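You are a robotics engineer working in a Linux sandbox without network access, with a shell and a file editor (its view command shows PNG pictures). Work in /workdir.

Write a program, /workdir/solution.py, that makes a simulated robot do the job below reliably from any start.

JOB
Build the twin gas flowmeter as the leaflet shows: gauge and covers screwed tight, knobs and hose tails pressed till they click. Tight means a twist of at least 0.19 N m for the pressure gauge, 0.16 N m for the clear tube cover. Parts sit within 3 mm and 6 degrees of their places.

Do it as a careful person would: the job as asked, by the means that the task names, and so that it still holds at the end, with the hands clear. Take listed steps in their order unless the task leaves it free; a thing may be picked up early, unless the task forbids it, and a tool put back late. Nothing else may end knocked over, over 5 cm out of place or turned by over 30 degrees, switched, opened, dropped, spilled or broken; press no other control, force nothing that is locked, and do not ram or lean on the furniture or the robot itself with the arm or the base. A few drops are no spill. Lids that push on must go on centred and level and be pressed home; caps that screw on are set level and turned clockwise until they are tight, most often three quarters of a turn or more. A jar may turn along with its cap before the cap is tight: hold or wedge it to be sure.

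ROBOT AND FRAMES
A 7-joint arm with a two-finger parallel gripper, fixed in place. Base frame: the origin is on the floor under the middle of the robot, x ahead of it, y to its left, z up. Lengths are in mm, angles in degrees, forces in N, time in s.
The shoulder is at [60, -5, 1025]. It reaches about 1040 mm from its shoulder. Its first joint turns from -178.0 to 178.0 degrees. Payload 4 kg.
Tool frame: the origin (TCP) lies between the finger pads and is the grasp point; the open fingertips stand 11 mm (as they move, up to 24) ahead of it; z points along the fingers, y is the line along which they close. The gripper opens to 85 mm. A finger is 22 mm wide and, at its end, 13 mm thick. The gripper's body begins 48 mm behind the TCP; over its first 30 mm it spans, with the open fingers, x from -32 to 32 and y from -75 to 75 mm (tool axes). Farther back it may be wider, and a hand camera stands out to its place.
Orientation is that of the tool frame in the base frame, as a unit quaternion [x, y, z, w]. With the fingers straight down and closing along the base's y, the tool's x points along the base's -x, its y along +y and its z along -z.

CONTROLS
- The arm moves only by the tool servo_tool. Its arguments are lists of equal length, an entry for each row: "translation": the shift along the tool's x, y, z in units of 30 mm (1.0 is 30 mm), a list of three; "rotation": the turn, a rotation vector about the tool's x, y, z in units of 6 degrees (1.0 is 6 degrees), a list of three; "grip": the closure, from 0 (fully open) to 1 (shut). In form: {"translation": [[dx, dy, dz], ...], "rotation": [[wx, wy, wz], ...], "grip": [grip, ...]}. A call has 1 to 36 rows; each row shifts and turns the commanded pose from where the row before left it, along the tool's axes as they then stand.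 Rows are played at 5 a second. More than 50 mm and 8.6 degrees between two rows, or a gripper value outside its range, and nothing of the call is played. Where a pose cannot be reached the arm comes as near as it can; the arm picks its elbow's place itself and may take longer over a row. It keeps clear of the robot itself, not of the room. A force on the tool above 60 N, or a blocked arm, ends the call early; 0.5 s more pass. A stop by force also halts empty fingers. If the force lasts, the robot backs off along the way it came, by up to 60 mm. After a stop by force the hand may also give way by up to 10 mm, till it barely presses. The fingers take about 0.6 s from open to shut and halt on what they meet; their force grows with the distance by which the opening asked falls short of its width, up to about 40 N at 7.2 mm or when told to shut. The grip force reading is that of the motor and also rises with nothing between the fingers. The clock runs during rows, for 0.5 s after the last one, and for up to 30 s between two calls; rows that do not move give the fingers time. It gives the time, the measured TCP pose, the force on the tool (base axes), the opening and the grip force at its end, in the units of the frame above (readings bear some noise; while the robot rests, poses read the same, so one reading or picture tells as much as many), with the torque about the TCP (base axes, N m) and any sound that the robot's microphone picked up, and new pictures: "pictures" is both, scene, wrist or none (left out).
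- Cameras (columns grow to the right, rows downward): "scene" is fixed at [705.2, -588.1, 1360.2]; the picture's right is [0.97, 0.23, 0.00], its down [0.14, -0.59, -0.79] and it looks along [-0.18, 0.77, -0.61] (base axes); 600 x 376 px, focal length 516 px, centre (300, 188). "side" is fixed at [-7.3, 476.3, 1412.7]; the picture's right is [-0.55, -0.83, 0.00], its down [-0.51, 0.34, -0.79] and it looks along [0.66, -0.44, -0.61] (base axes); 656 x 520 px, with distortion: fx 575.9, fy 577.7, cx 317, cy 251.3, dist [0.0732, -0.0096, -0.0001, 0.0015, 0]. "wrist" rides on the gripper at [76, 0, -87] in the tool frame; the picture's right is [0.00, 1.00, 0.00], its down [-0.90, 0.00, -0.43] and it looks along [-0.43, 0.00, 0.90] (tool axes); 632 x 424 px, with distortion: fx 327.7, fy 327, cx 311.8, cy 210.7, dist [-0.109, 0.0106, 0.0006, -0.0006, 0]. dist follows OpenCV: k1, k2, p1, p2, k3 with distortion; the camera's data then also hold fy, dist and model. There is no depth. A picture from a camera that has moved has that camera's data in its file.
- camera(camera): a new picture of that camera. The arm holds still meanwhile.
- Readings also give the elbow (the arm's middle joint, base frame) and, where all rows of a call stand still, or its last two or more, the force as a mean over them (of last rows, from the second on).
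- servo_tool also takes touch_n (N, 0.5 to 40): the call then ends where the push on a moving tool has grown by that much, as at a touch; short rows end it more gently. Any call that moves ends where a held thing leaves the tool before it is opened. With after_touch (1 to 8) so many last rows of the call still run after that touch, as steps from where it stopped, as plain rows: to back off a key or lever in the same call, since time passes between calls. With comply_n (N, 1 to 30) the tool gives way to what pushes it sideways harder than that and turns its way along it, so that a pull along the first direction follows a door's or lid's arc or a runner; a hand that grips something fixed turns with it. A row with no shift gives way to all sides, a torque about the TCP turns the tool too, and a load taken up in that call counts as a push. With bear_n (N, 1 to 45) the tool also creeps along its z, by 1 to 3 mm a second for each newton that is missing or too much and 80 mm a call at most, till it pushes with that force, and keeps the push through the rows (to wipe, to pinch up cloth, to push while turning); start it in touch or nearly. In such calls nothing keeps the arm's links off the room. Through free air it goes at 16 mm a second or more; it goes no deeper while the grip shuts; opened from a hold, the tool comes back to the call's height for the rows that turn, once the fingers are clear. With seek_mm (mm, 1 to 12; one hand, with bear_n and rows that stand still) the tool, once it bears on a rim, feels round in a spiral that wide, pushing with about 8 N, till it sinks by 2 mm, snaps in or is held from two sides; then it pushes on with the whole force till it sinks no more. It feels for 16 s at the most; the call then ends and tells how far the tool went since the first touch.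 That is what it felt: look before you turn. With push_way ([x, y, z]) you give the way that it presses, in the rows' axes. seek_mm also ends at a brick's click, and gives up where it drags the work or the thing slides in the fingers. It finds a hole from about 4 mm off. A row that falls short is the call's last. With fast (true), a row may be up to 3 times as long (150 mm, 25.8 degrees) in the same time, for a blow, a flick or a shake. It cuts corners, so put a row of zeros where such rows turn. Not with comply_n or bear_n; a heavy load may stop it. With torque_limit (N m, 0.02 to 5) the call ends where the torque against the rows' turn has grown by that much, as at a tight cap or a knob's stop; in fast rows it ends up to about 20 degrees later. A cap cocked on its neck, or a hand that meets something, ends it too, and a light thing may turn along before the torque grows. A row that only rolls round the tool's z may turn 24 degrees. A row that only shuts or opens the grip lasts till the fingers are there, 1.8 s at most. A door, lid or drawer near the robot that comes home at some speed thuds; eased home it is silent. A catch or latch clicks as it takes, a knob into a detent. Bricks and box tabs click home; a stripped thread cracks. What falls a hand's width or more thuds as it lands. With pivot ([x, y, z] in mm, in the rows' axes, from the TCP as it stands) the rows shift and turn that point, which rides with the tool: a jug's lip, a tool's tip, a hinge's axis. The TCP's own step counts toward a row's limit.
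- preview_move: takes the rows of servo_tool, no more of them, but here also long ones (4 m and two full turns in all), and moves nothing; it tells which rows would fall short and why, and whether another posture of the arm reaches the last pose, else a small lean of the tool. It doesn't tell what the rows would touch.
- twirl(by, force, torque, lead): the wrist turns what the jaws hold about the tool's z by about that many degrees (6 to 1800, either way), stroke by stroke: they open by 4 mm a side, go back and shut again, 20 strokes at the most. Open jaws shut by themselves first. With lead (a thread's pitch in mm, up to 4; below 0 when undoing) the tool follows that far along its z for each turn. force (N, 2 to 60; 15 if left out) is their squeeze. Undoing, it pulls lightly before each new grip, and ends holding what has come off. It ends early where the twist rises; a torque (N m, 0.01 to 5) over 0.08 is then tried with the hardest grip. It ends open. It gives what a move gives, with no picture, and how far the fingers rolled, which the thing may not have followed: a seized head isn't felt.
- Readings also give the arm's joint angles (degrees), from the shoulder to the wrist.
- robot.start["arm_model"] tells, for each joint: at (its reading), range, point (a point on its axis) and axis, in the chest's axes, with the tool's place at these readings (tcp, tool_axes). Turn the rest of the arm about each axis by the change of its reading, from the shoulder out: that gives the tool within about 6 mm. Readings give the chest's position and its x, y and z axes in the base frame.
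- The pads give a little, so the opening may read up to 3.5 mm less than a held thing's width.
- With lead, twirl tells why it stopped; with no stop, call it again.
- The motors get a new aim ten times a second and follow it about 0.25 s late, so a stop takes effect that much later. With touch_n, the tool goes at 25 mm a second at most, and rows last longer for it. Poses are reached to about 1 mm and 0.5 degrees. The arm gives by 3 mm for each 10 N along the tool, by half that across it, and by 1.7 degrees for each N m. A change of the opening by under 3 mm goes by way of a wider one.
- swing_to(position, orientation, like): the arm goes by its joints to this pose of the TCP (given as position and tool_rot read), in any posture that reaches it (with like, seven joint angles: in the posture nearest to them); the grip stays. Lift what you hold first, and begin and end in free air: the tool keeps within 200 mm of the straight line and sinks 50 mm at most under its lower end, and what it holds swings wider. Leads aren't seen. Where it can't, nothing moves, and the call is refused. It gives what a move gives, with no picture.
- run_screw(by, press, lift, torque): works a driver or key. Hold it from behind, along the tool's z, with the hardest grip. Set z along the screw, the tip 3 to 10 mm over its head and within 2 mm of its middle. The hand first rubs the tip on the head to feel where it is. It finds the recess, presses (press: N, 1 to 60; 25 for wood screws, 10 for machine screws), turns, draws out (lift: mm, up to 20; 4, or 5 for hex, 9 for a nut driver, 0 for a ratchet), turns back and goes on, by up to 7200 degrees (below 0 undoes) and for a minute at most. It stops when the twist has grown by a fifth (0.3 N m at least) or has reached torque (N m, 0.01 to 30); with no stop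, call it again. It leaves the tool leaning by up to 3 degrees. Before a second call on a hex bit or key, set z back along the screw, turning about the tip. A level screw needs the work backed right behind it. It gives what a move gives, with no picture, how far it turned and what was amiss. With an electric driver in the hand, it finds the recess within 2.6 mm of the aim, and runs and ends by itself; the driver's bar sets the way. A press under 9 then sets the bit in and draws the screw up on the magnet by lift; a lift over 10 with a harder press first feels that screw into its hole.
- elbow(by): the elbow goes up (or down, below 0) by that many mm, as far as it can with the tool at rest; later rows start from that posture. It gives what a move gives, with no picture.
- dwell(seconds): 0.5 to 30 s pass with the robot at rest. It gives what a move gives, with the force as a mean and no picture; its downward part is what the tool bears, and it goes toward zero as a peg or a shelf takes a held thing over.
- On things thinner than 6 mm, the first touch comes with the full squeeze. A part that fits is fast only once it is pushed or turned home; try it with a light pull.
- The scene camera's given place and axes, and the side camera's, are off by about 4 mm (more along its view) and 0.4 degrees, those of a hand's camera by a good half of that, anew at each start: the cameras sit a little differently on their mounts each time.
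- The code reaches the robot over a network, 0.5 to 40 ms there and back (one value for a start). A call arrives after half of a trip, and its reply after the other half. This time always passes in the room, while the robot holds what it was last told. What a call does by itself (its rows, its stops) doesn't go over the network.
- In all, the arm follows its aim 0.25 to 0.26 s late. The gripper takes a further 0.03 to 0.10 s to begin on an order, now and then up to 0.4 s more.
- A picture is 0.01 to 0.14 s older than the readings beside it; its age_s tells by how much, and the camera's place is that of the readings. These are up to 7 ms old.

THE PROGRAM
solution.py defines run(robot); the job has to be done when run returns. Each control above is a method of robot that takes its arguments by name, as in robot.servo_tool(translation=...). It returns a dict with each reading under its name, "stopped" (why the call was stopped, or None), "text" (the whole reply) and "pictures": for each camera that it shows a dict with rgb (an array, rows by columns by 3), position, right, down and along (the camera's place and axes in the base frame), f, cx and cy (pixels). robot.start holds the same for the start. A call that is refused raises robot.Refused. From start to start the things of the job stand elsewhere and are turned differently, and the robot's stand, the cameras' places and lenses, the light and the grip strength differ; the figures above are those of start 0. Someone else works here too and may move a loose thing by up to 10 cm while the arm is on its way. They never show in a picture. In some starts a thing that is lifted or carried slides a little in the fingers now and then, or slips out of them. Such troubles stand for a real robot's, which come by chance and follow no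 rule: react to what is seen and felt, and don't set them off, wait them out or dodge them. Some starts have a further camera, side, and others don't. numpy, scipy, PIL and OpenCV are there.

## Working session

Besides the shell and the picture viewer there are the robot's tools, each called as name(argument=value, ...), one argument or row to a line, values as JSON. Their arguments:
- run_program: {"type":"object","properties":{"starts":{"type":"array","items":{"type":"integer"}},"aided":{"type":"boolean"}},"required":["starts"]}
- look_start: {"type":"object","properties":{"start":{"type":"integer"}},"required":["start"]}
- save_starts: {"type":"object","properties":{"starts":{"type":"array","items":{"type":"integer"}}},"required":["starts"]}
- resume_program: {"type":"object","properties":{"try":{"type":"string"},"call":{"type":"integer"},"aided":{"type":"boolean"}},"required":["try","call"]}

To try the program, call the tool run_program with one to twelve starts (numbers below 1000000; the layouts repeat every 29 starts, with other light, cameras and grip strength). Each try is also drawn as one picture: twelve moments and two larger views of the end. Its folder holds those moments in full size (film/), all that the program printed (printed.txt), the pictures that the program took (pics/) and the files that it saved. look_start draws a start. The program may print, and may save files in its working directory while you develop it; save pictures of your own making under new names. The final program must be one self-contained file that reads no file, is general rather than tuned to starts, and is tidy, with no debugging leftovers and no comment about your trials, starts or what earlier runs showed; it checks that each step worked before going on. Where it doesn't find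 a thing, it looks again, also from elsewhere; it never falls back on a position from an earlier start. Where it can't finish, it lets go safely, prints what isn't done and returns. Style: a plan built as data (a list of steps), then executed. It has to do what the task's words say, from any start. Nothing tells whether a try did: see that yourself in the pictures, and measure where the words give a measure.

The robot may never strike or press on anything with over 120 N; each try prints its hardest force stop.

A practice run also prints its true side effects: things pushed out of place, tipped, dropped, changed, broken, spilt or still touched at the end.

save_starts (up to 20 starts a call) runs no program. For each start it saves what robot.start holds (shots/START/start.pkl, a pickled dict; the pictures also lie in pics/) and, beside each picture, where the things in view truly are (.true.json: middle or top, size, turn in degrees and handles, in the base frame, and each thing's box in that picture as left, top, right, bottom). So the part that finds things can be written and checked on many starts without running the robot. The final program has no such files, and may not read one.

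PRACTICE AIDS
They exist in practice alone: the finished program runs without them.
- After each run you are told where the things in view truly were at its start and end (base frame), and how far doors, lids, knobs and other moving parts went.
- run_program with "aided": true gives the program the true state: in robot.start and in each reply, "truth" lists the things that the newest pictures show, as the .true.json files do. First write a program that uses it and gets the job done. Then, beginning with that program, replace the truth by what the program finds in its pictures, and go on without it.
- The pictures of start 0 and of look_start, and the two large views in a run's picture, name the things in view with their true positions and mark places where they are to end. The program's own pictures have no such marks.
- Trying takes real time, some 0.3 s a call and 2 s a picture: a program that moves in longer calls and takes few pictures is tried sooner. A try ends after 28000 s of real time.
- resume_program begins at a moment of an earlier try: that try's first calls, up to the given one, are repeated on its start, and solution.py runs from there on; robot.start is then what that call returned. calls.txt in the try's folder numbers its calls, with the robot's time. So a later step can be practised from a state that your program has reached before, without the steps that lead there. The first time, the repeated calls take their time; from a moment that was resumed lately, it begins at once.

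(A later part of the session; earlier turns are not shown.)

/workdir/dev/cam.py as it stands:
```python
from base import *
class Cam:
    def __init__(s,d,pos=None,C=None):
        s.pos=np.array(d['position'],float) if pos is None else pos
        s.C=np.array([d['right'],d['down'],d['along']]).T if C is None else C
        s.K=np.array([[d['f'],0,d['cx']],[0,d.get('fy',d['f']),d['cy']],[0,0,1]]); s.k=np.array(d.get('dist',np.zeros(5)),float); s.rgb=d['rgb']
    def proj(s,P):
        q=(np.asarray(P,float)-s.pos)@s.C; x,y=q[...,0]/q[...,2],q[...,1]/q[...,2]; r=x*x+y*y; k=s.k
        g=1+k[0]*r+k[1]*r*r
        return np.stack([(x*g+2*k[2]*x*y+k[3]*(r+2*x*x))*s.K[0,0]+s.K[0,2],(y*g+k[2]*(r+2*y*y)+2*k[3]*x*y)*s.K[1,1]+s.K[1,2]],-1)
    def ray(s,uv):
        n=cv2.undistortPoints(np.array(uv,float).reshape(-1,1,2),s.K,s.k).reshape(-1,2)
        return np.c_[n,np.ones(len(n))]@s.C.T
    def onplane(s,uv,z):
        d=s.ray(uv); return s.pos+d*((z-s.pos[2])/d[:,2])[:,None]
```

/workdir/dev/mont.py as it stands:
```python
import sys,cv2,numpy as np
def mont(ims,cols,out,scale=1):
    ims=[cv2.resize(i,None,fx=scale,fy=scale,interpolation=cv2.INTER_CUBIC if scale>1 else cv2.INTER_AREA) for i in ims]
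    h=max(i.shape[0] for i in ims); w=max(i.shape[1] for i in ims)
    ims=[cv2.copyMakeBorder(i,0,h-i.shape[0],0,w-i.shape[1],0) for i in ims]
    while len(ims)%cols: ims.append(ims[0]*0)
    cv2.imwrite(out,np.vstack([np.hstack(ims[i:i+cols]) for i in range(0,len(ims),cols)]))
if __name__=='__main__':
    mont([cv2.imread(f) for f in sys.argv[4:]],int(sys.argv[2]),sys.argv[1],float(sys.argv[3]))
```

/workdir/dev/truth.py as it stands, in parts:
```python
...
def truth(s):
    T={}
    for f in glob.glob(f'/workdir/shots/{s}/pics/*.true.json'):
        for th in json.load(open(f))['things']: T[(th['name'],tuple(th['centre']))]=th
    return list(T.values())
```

View /workdir/v/a.png

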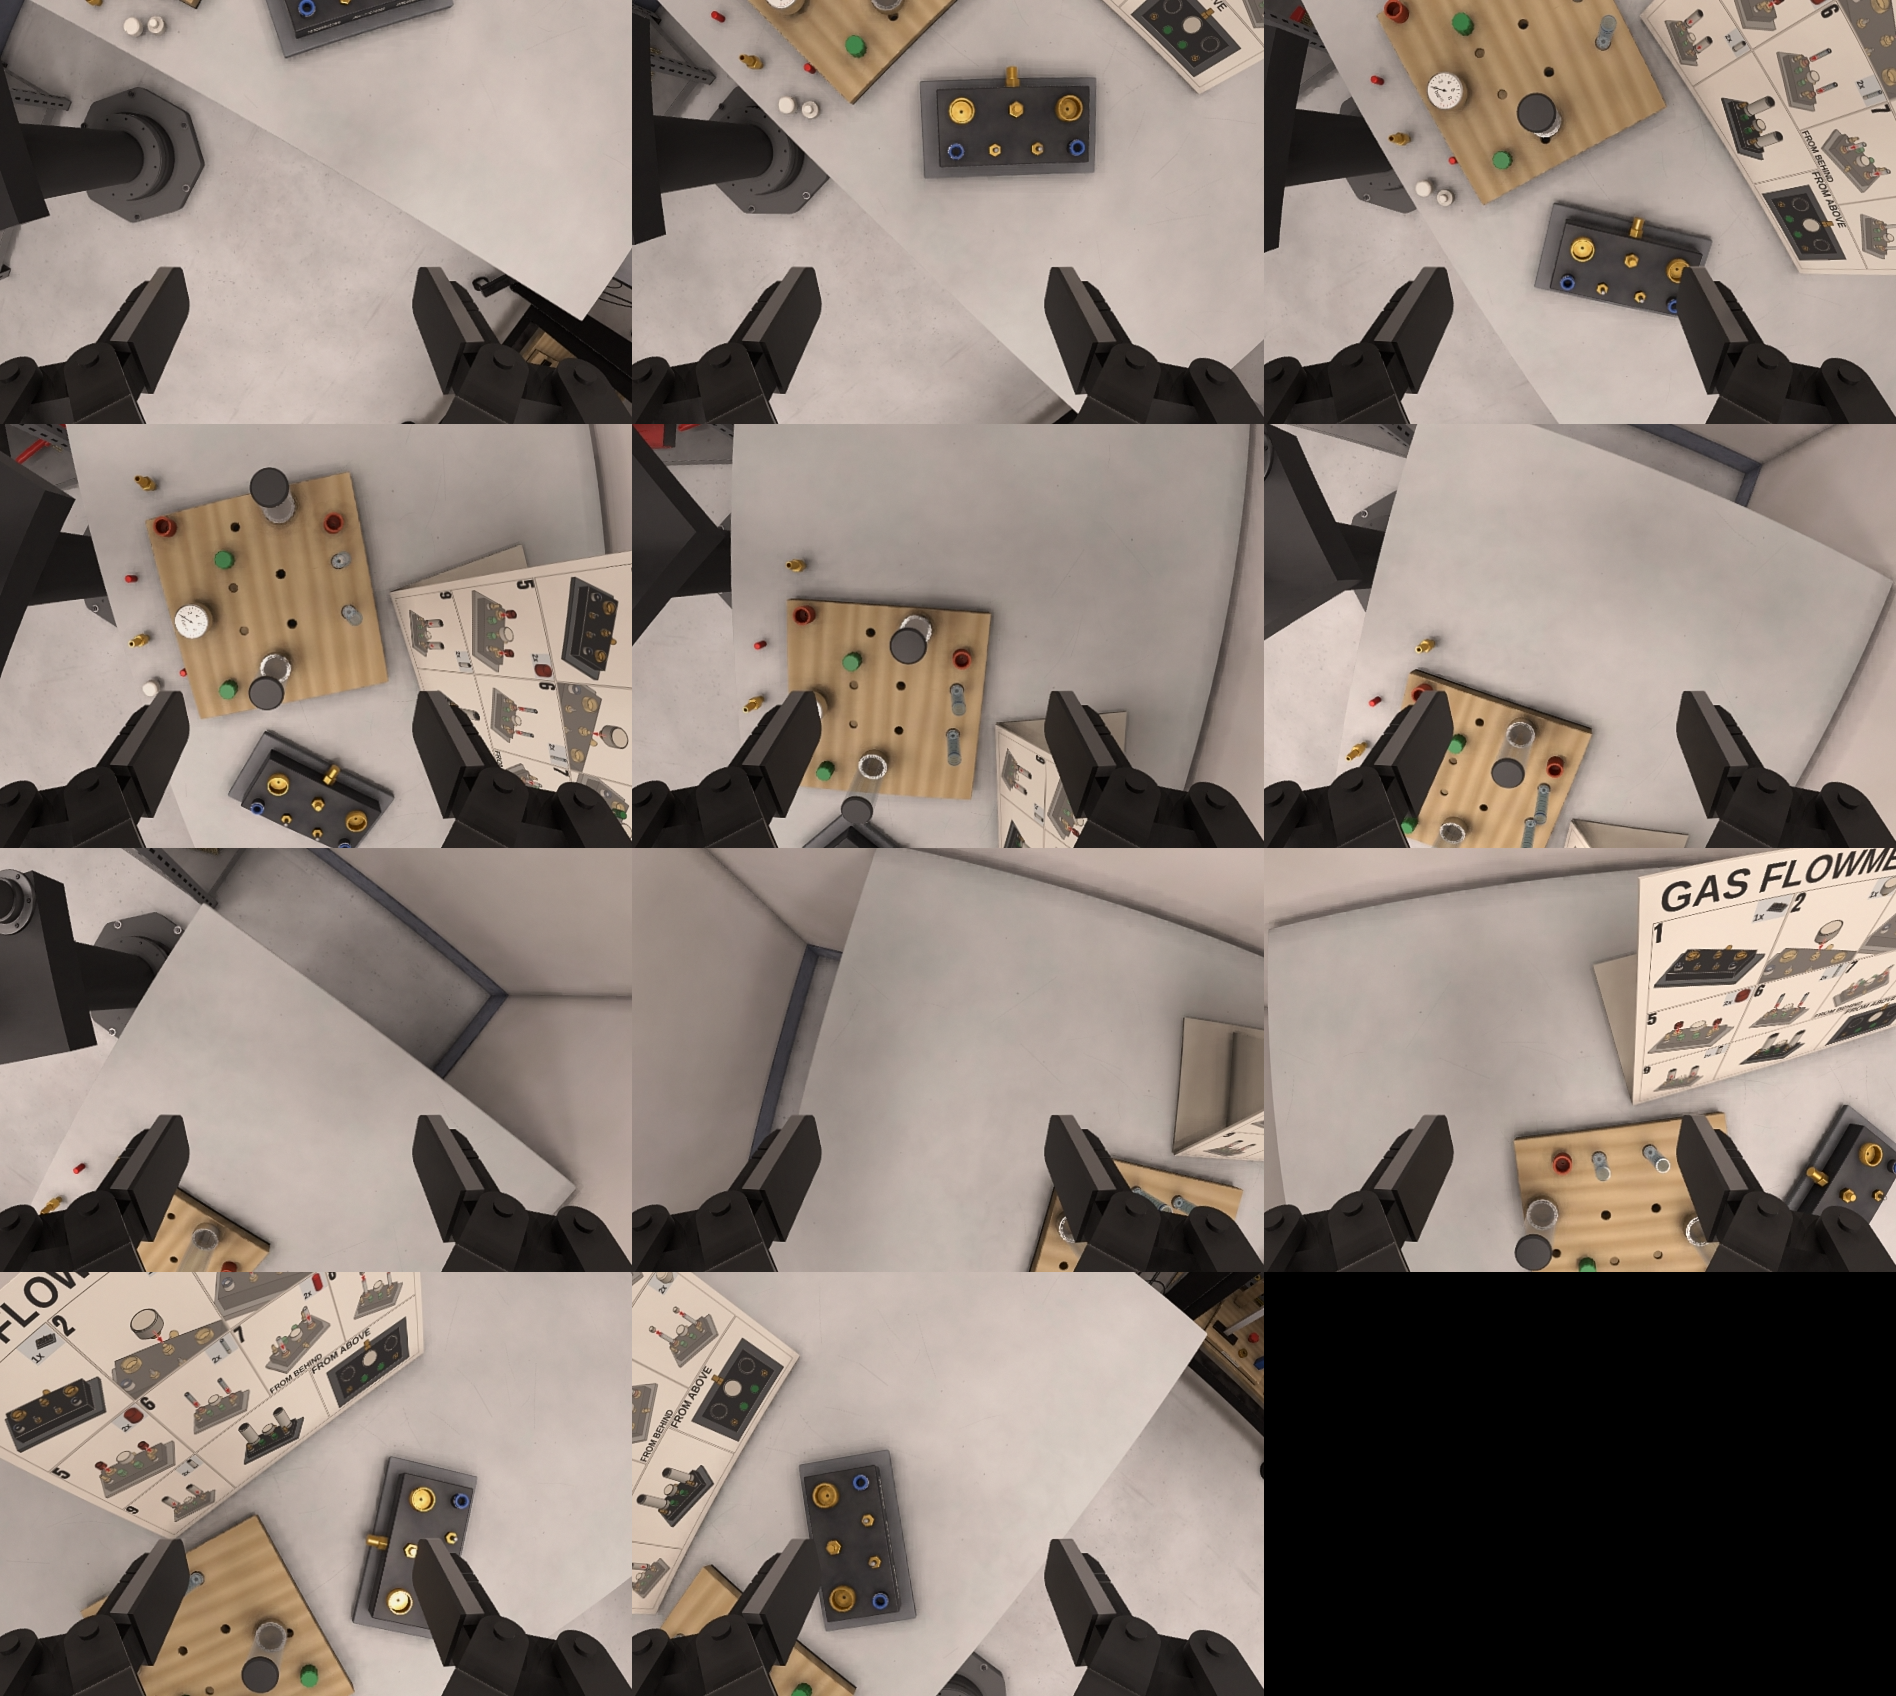

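```bash
cd /workdir && cat > dev/col.py <<'E'
import sys,pickle,glob; sys.path.insert(0,'/workdir/dev')
from cam import *; from mont import *; from truth import truth
H={'rubber seal cup':17,'scale tube':60,'red float':12,'white tube stopper':18,'pressure gauge':32,'clear tube cover':103,'green valve knob':16,'brass hose tail':18}
rows=[]
for s in (4,5,7,16,18,25):
    L=pickle.load(open(f'runs/011_start{s}/log.pkl','rb')); T=truth(s)
    W=[]
    for d in L:
        f=d['rgb'][:250].reshape(-1,3).astype(float); sat=f.max(1)/(f.min(1)+1); g=f.mean(1); k=(sat<1.3)&(g>np.percentile(g,50)); W.append(np.median(f[k],0))
    print(s,'white',np.round(W).astype(int).tolist()); w=np.median(W,0)
    ims=[]
    for name in H:
        C=[];crops=[]
        for t in T:
            if t['name']!=name: continue
            for d in L:
                c=Cam(d); P=[*t['centre'][:2],t['foot_top_z'][0]+H[name]]; u,v=c.proj(P).round().astype(int)
                if 20<u<610 and 20<v<255 and (np.array(P)-c.pos)@c.C[:,2]>0:
                    p=d['rgb'][v-1:v+2,u-1:u+2].reshape(-1,3).mean(0)/w+.04; C.append([np.log(p[0]/p[1]),np.log(p[2]/p[1]),p.max()]); crops.append(d['rgb'][v-20:v+20,u-20:u+20,::-1])
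        print('   ',name,len(C),np.min(C,0).round(2),np.median(C,0).round(2),np.max(C,0).round(2))
        n=5 if 'stopper' in name else 3 if 'tube' in name or 'tail' in name else 1
        ims+=[crops[i*len(crops)//n] for i in range(n)]
    rows+=ims
mont(rows,len(ims),'v/a.png',2.6)
E
python dev/col.py
```

```text
4 white [[170, 171, 181], [188, 188, 200], [187, 187, 199], [189, 189, 199], [172, 173, 184], [168, 168, 179], [180, 182, 193], [159, 160, 169], [197, 196, 206], [204, 201, 209], [187, 187, 198]]
    rubber seal cup 3 [ 0.55 -0.19  0.27] [ 0.59 -0.15  0.34] [ 0.63 -0.1   0.43]
    scale tube 4 [-0.1   0.01  0.62] [-0.09  0.05  0.64] [-0.06  0.09  0.67]
    red float 5 [ 0.89 -0.03  0.84] [ 0.93 -0.02  1.19] [ 0.98 -0.01  1.36]
    white tube stopper 5 [ 0.02 -0.04  1.21] [ 0.02 -0.03  1.24] [ 0.02 -0.03  1.28]
    pressure gauge 2 [ 0.   -0.03  1.23] [ 0.01 -0.03  1.26] [ 0.01 -0.02  1.28]
    clear tube cover 3 [0.   0.02 0.38] [0.   0.02 0.45] [0.   0.03 0.52]
    green valve knob 4 [-0.73 -0.47  0.69] [-0.59 -0.4   0.77] [-0.49 -0.34  0.78]
    brass hose tail 6 [ 0.15 -0.79  0.58] [ 0.24 -0.68  0.76] [ 0.26 -0.49  1.04]
5 white [[201, 187, 179], [190, 176, 168], [187, 173, 164], [177, 164, 156], [168, 156, 149], [196, 182, 174], [180, 167, 160], [177, 164, 156], [210, 195, 184], [209, 192, 180], [211, 198, 186]]
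    rubber seal cup 4 [ 0.65 -0.34  0.32] [ 0.77 -0.29  0.41] [ 0.86 -0.24  0.53]
    scale tube 3 [-0.03 -0.04  0.64] [-0.01 -0.01  0.71] [-0.01 -0.01  0.74]
    red float 6 [ 0.13 -0.26  0.41] [ 0.4  -0.16  0.56] [ 0.88 -0.06  0.96]
    white tube stopper 6 [ 0.   -0.05  0.83] [ 0.02 -0.04  1.05] [ 0.04 -0.03  1.2 ]
    pressure gauge 2 [-0.04 -0.02  1.16] [-0.02 -0.01  1.25] [-0.    0.    1.33]
    clear tube cover 3 [ 0.01 -0.    0.39] [0.02 0.   0.42] [0.02 0.01 0.48]
    green valve knob 5 [-0.68 -0.48  0.69] [-0.53 -0.41  0.74] [-0.42 -0.32  0.82]
    brass hose tail 6 [ 0.19 -0.63  0.6 ] [ 0.21 -0.57  0.68] [ 0.22 -0.49  0.71]
7 white [[187, 193, 199], [166, 172, 178], [152, 156, 161], [161, 165, 169], [142, 146, 151], [155, 160, 165], [145, 150, 155], [149, 154, 158], [177, 182, 186], [173, 177, 180], [167, 172, 178]]
    rubber seal cup 4 [ 0.53 -0.21  0.32] [ 0.63 -0.19  0.4 ] [ 0.74 -0.16  0.46]
    scale tube 7 [-0.14 -0.05  0.6 ] [-0.07 -0.01  0.66] [0.02 0.14 0.73]
    red float 4 [ 0.89 -0.07  0.84] [ 0.99 -0.05  0.9 ] [ 1.12 -0.03  0.93]
    white tube stopper 6 [ 0.01 -0.03  1.1 ] [ 0.02 -0.03  1.2 ] [ 0.02 -0.03  1.32]
    pressure gauge 2 [ 0.   -0.02  1.01] [ 0.   -0.01  1.11] [0.01 0.   1.2 ]
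    clear tube cover 3 [-0.01  0.02  0.35] [0.   0.02 0.38] [0.01 0.03 0.4 ]
    green valve knob 3 [-0.74 -0.49  0.66] [-0.63 -0.43  0.68] [-0.52 -0.37  0.83]
    brass hose tail 4 [ 0.2  -0.74  0.64] [ 0.23 -0.64  0.76] [ 0.25 -0.55  0.88]
16 white [[166, 167, 163], [154, 155, 150], [166, 166, 161], [152, 152, 146], [159, 160, 155], [165, 167, 162], [149, 150, 146], [151, 151, 146], [187, 187, 180], [187, 186, 177], [164, 165, 160]]
    rubber seal cup 6 [ 0.59 -0.23  0.33] [ 0.64 -0.2   0.38] [ 0.75 -0.16  0.47]
    scale tube 3 [-0.09 -0.03  0.69] [-0.01 -0.    0.71] [-0.01  0.05  0.75]
    red float 3 [ 0.55 -0.06  0.83] [ 0.99 -0.05  0.88] [ 1.05 -0.03  0.95]
    white tube stopper 4 [ 0.02 -0.04  1.16] [ 0.02 -0.04  1.23] [ 0.02 -0.03  1.31]
    pressure gauge 2 [ 0.01 -0.02  1.06] [ 0.01 -0.01  1.17] [ 0.02 -0.01  1.29]
    clear tube cover 4 [0.   0.01 0.37] [0.01 0.01 0.45] [0.01 0.01 0.51]
    green valve knob 4 [-0.71 -0.48  0.67] [-0.62 -0.43  0.75] [-0.47 -0.35  0.84]
    brass hose tail 4 [ 0.21 -0.71  0.63] [ 0.22 -0.65  0.84] [ 0.23 -0.6   0.86]
18 white [[176, 180, 184], [182, 187, 190], [158, 161, 163], [146, 150, 152], [133, 137, 140], [143, 148, 151], [147, 151, 154], [133, 137, 139], [167, 170, 169], [169, 169, 169], [168, 172, 175]]
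    rubber seal cup 3 [ 0.56 -0.22  0.32] [ 0.7  -0.19  0.33] [ 0.76 -0.16  0.39]
    scale tube 5 [-0.12 -0.01  0.62] [-0.06  0.01  0.68] [-0.01  0.11  0.89]
    red float 4 [ 0.89 -0.04  0.76] [ 0.9  -0.03  0.9 ] [ 0.95 -0.02  1.02]
    white tube stopper 5 [ 0.01 -0.04  1.1 ] [ 0.01 -0.03  1.18] [ 0.02 -0.03  1.22]
    pressure gauge 2 [ 0.01 -0.02  1.12] [ 0.01 -0.02  1.17] [ 0.01 -0.02  1.22]
    clear tube cover 5 [-0.02  0.01  0.33] [-0.01  0.02  0.37] [0.01 0.03 0.52]
    green valve knob 4 [-0.72 -0.47  0.73] [-0.58 -0.4   0.82] [-0.49 -0.34  0.93]
    brass hose tail 7 [ 0.19 -0.93  0.57] [ 0.23 -0.62  0.67] [ 0.29 -0.46  0.83]
25 white [[186, 180, 182], [190, 184, 185], [167, 161, 162], [161, 155, 156], [165, 160, 161], [171, 166, 167], [139, 132, 131], [163, 158, 159], [188, 182, 183], [196, 186, 184], [185, 179, 180]]
    rubber seal cup 3 [ 0.74 -0.26  0.24] [ 0.76 -0.24  0.32] [ 0.9  -0.21  0.35]
    scale tube 3 [-0.09  0.05  0.63] [-0.09  0.06  0.64] [-0.08  0.06  0.7 ]
    red float 4 [ 0.58 -0.06  0.75] [ 0.93 -0.03  0.9 ] [ 1.04 -0.02  1.11]
    white tube stopper 6 [ 0.01 -0.04  1.21] [ 0.02 -0.04  1.33] [ 0.03 -0.03  1.5 ]
    pressure gauge 2 [-0.01 -0.02  1.13] [-0.   -0.01  1.2 ] [0.01 0.01 1.28]
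    clear tube cover 2 [0.01 0.01 0.33] [0.01 0.02 0.34] [0.01 0.02 0.34]
    green valve knob 4 [-0.72 -0.49  0.69] [-0.67 -0.46  0.78] [-0.6  -0.43  0.83]
    brass hose tail 5 [ 0.23 -0.89  0.65] [ 0.26 -0.77  0.71] [ 0.29 -0.57  0.75]
```

View /workdir/v/a.png

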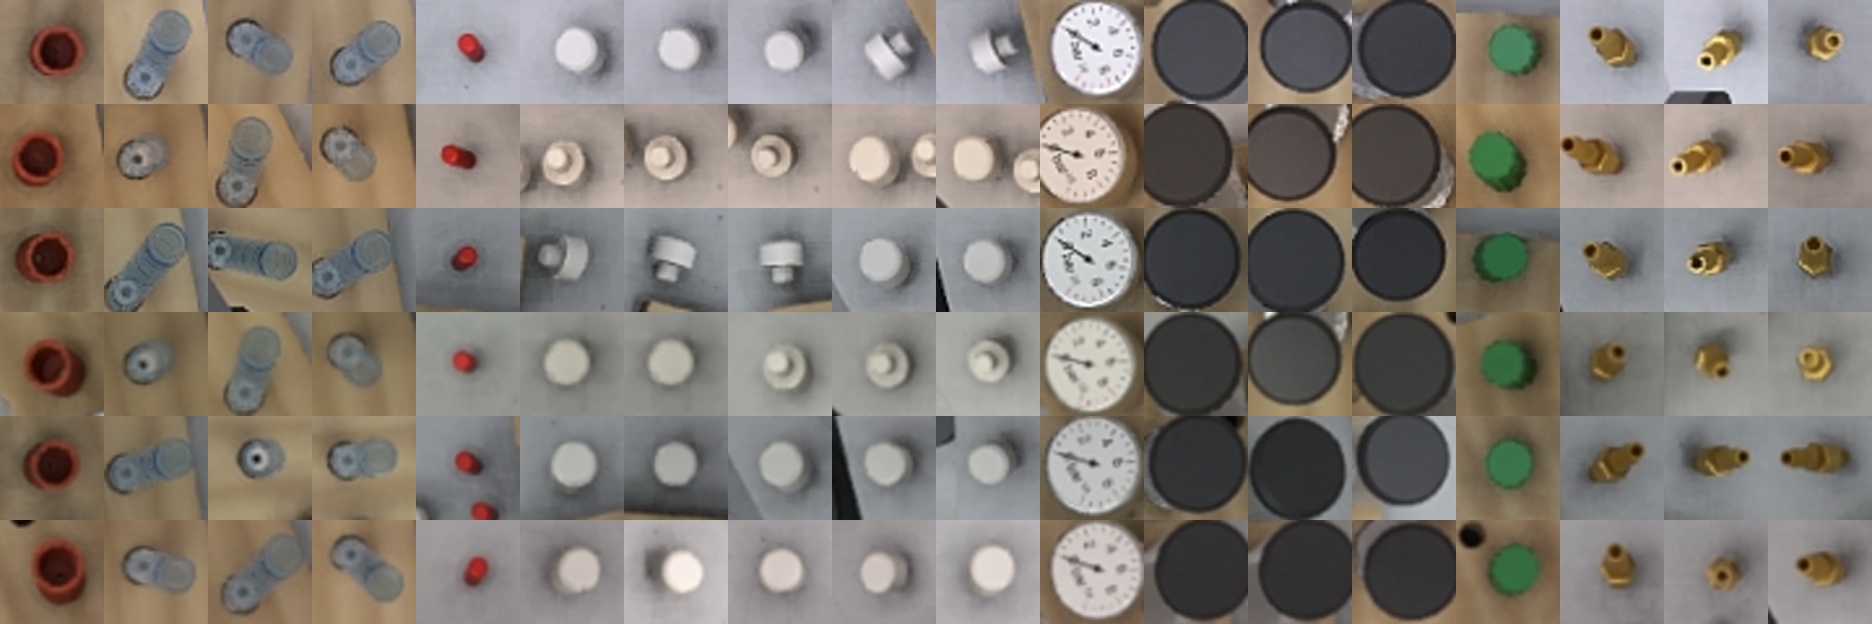

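```bash
cd /workdir && cat > /tmp/z.py <<'E'
import sys,pickle,glob; sys.path.insert(0,'/workdir/dev')
from cam import *; from mont import *; from truth import truth
L=pickle.load(open('runs/007_start6/log.pkl','rb')); T=truth(6); ims=[]
def crop(d,P,h):
    c=Cam(d); u,v=c.proj(P).round().astype(int); im=cv2.copyMakeBorder(d['rgb'][...,::-1],200,200,200,200,0)
    ims.append(cv2.resize(im[v+200-h:v+200+h,u+200-h:u+200+h],(380,380),interpolation=cv2.INTER_CUBIC))
g=lambda n:[t['centre'] for t in T if n in t['name']]
crop(L[3],[351,205,760],45); crop(L[4],g('tail')[1] if g('tail')[1][0]>400 else g('tail')[0],35); crop(L[5],g('gauge')[0],60); crop(L[3],[459,142,750],35);crop(L[2],[459,142,750],40)
crop(L[9],g('scale')[0],80); crop(L[10],g('scale')[1],80); crop(L[11],g('cover')[0],120); crop(L[4],[602,130,749],25); crop(L[8],[520,147,769],45)
mont(ims,5,'v/a.png')
E
python /tmp/z.py
```

```text
(no output)
```

View /workdir/v/a.png

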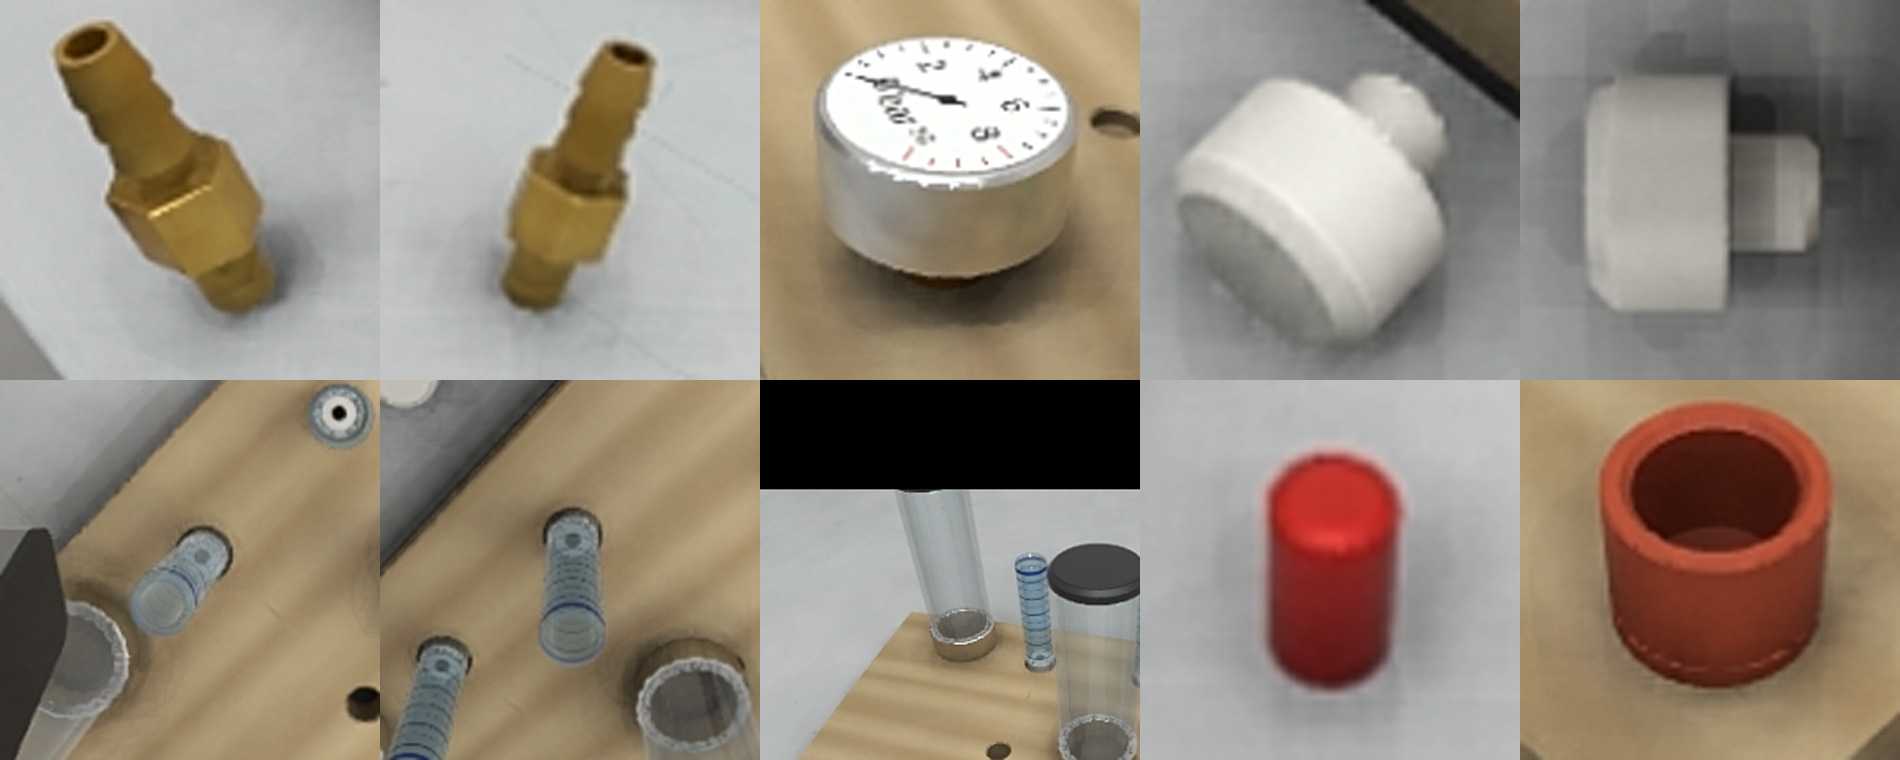

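```bash
cd /workdir && python dev/ba.py runs/006_start0/log.pkl tool; python dev/ba.py runs/005_start0/log.pkl tool; python - <<'E'
import pickle; d=pickle.load(open('/workdir/runs/011_start5/log.pkl','rb'))[0]; print({k:v for k,v in d.items() if k not in('rgb','truth')})
E
```

```text
[ 672.86  -43.05 -136.13    0.53    0.96   -1.12   -0.28    0.14    0.01]
{'sx': 62.41, 'sy': 18.11, 'sz': 788.92, 'sr': 14.16, 'hz': 779.1, 'hr': 1.81, 'px': 70.39, 'py': -27.12, 'pz': 791.3, 'pro': 8.73, 'pri': 5.28, 'bx': 90.15, 'by': 44.92, 'bz': 777.81, 'tx': 110.57, 'ty': 60.27, 'tz': 751.41, 'gz': 795.06, 'gr': 3.82, 'gy': 18.05, 'kx': 25.18, 'ky': -27.13, 'kz': 796.81, 'kr': 1.64}
per view [0.2, 0.17, 0.15, 0.23, 0.17, 0.18, 0.29, 0.19, 0.28, 0.24, 0.18, 0.2, 0.2]
per feat [('hole', 0.14), ('sock', 0.2), ('port', 0.26), ('pin', 0.23), ('stem', 0.4), ('hole', 0.14), ('sock', 0.36), ('port', 0.21), ('pin', 0.28), ('stem', 0.47), ('body', 0.16), ('plate', 0.16), ('stud', 0.26)]
[ 672.82  -43.05 -135.92    0.5     0.76   -0.47   -0.32    0.2    -0.21]
{'sx': 62.17, 'sy': 18.02, 'sz': 788.97, 'sr': 14.17, 'hz': 779.16, 'hr': 1.77, 'px': 70.17, 'py': -27.09, 'pz': 791.08, 'pro': 8.74, 'pri': 5.18, 'bx': 89.95, 'by': 44.7, 'bz': 777.87, 'tx': 110.24, 'ty': 60.14, 'tz': 751.27, 'gz': 787.36, 'gr': 7.77, 'gy': 18.02, 'kx': 25.09, 'ky': -26.97, 'kz': 797.03, 'kr': 1.59}
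per view [0.21, 0.16, 0.21, 0.21, 0.21, 0.16, 0.25, 0.19, 0.2, 0.26, 0.2, 0.18]
per feat [('hole', 0.14), ('sock', 0.2), ('port', 0.33), ('pin', 0.23), ('stem', 0.33), ('hole', 0.12), ('sock', 0.34), ('port', 0.2), ('pin', 0.22), ('stem', 0.36), ('body', 0.22), ('plate', 0.12), ('stud', 0.42)]
{'position': array([ 599.6, -145.2, 1170. ]), 'right': array([ 0.9667, -0.2562, -0.0038]), 'down': array([-0.2513, -0.9509,  0.1806]), 'along': array([-0.0498, -0.1737, -0.9836]), 'f': 327.7, 'cx': 311.8, 'cy': 210.7, 'fy': 327.0, 'dist': array([-0.109 ,  0.0106,  0.0006, -0.0006,  0.    ]), 'model': 'radial', 'age_s': 0.04, 'p': array([ 587.6, -194.5, 1066.4]), 'R': array([[ 0.2491087 ,  0.96643315,  0.06286346],
       [ 0.9326473 , -0.25687913,  0.25334193],
       [ 0.26098635, -0.00448025, -0.96533209]]), 'gap': 85.4, 'name': 'survey0', 'q': [-29.3, 38.6, -2.4, 49.3, -13.2, 95.5, 101.7], 'err': array([-0.14635766, -0.4023694 ,  0.10579431])}
```

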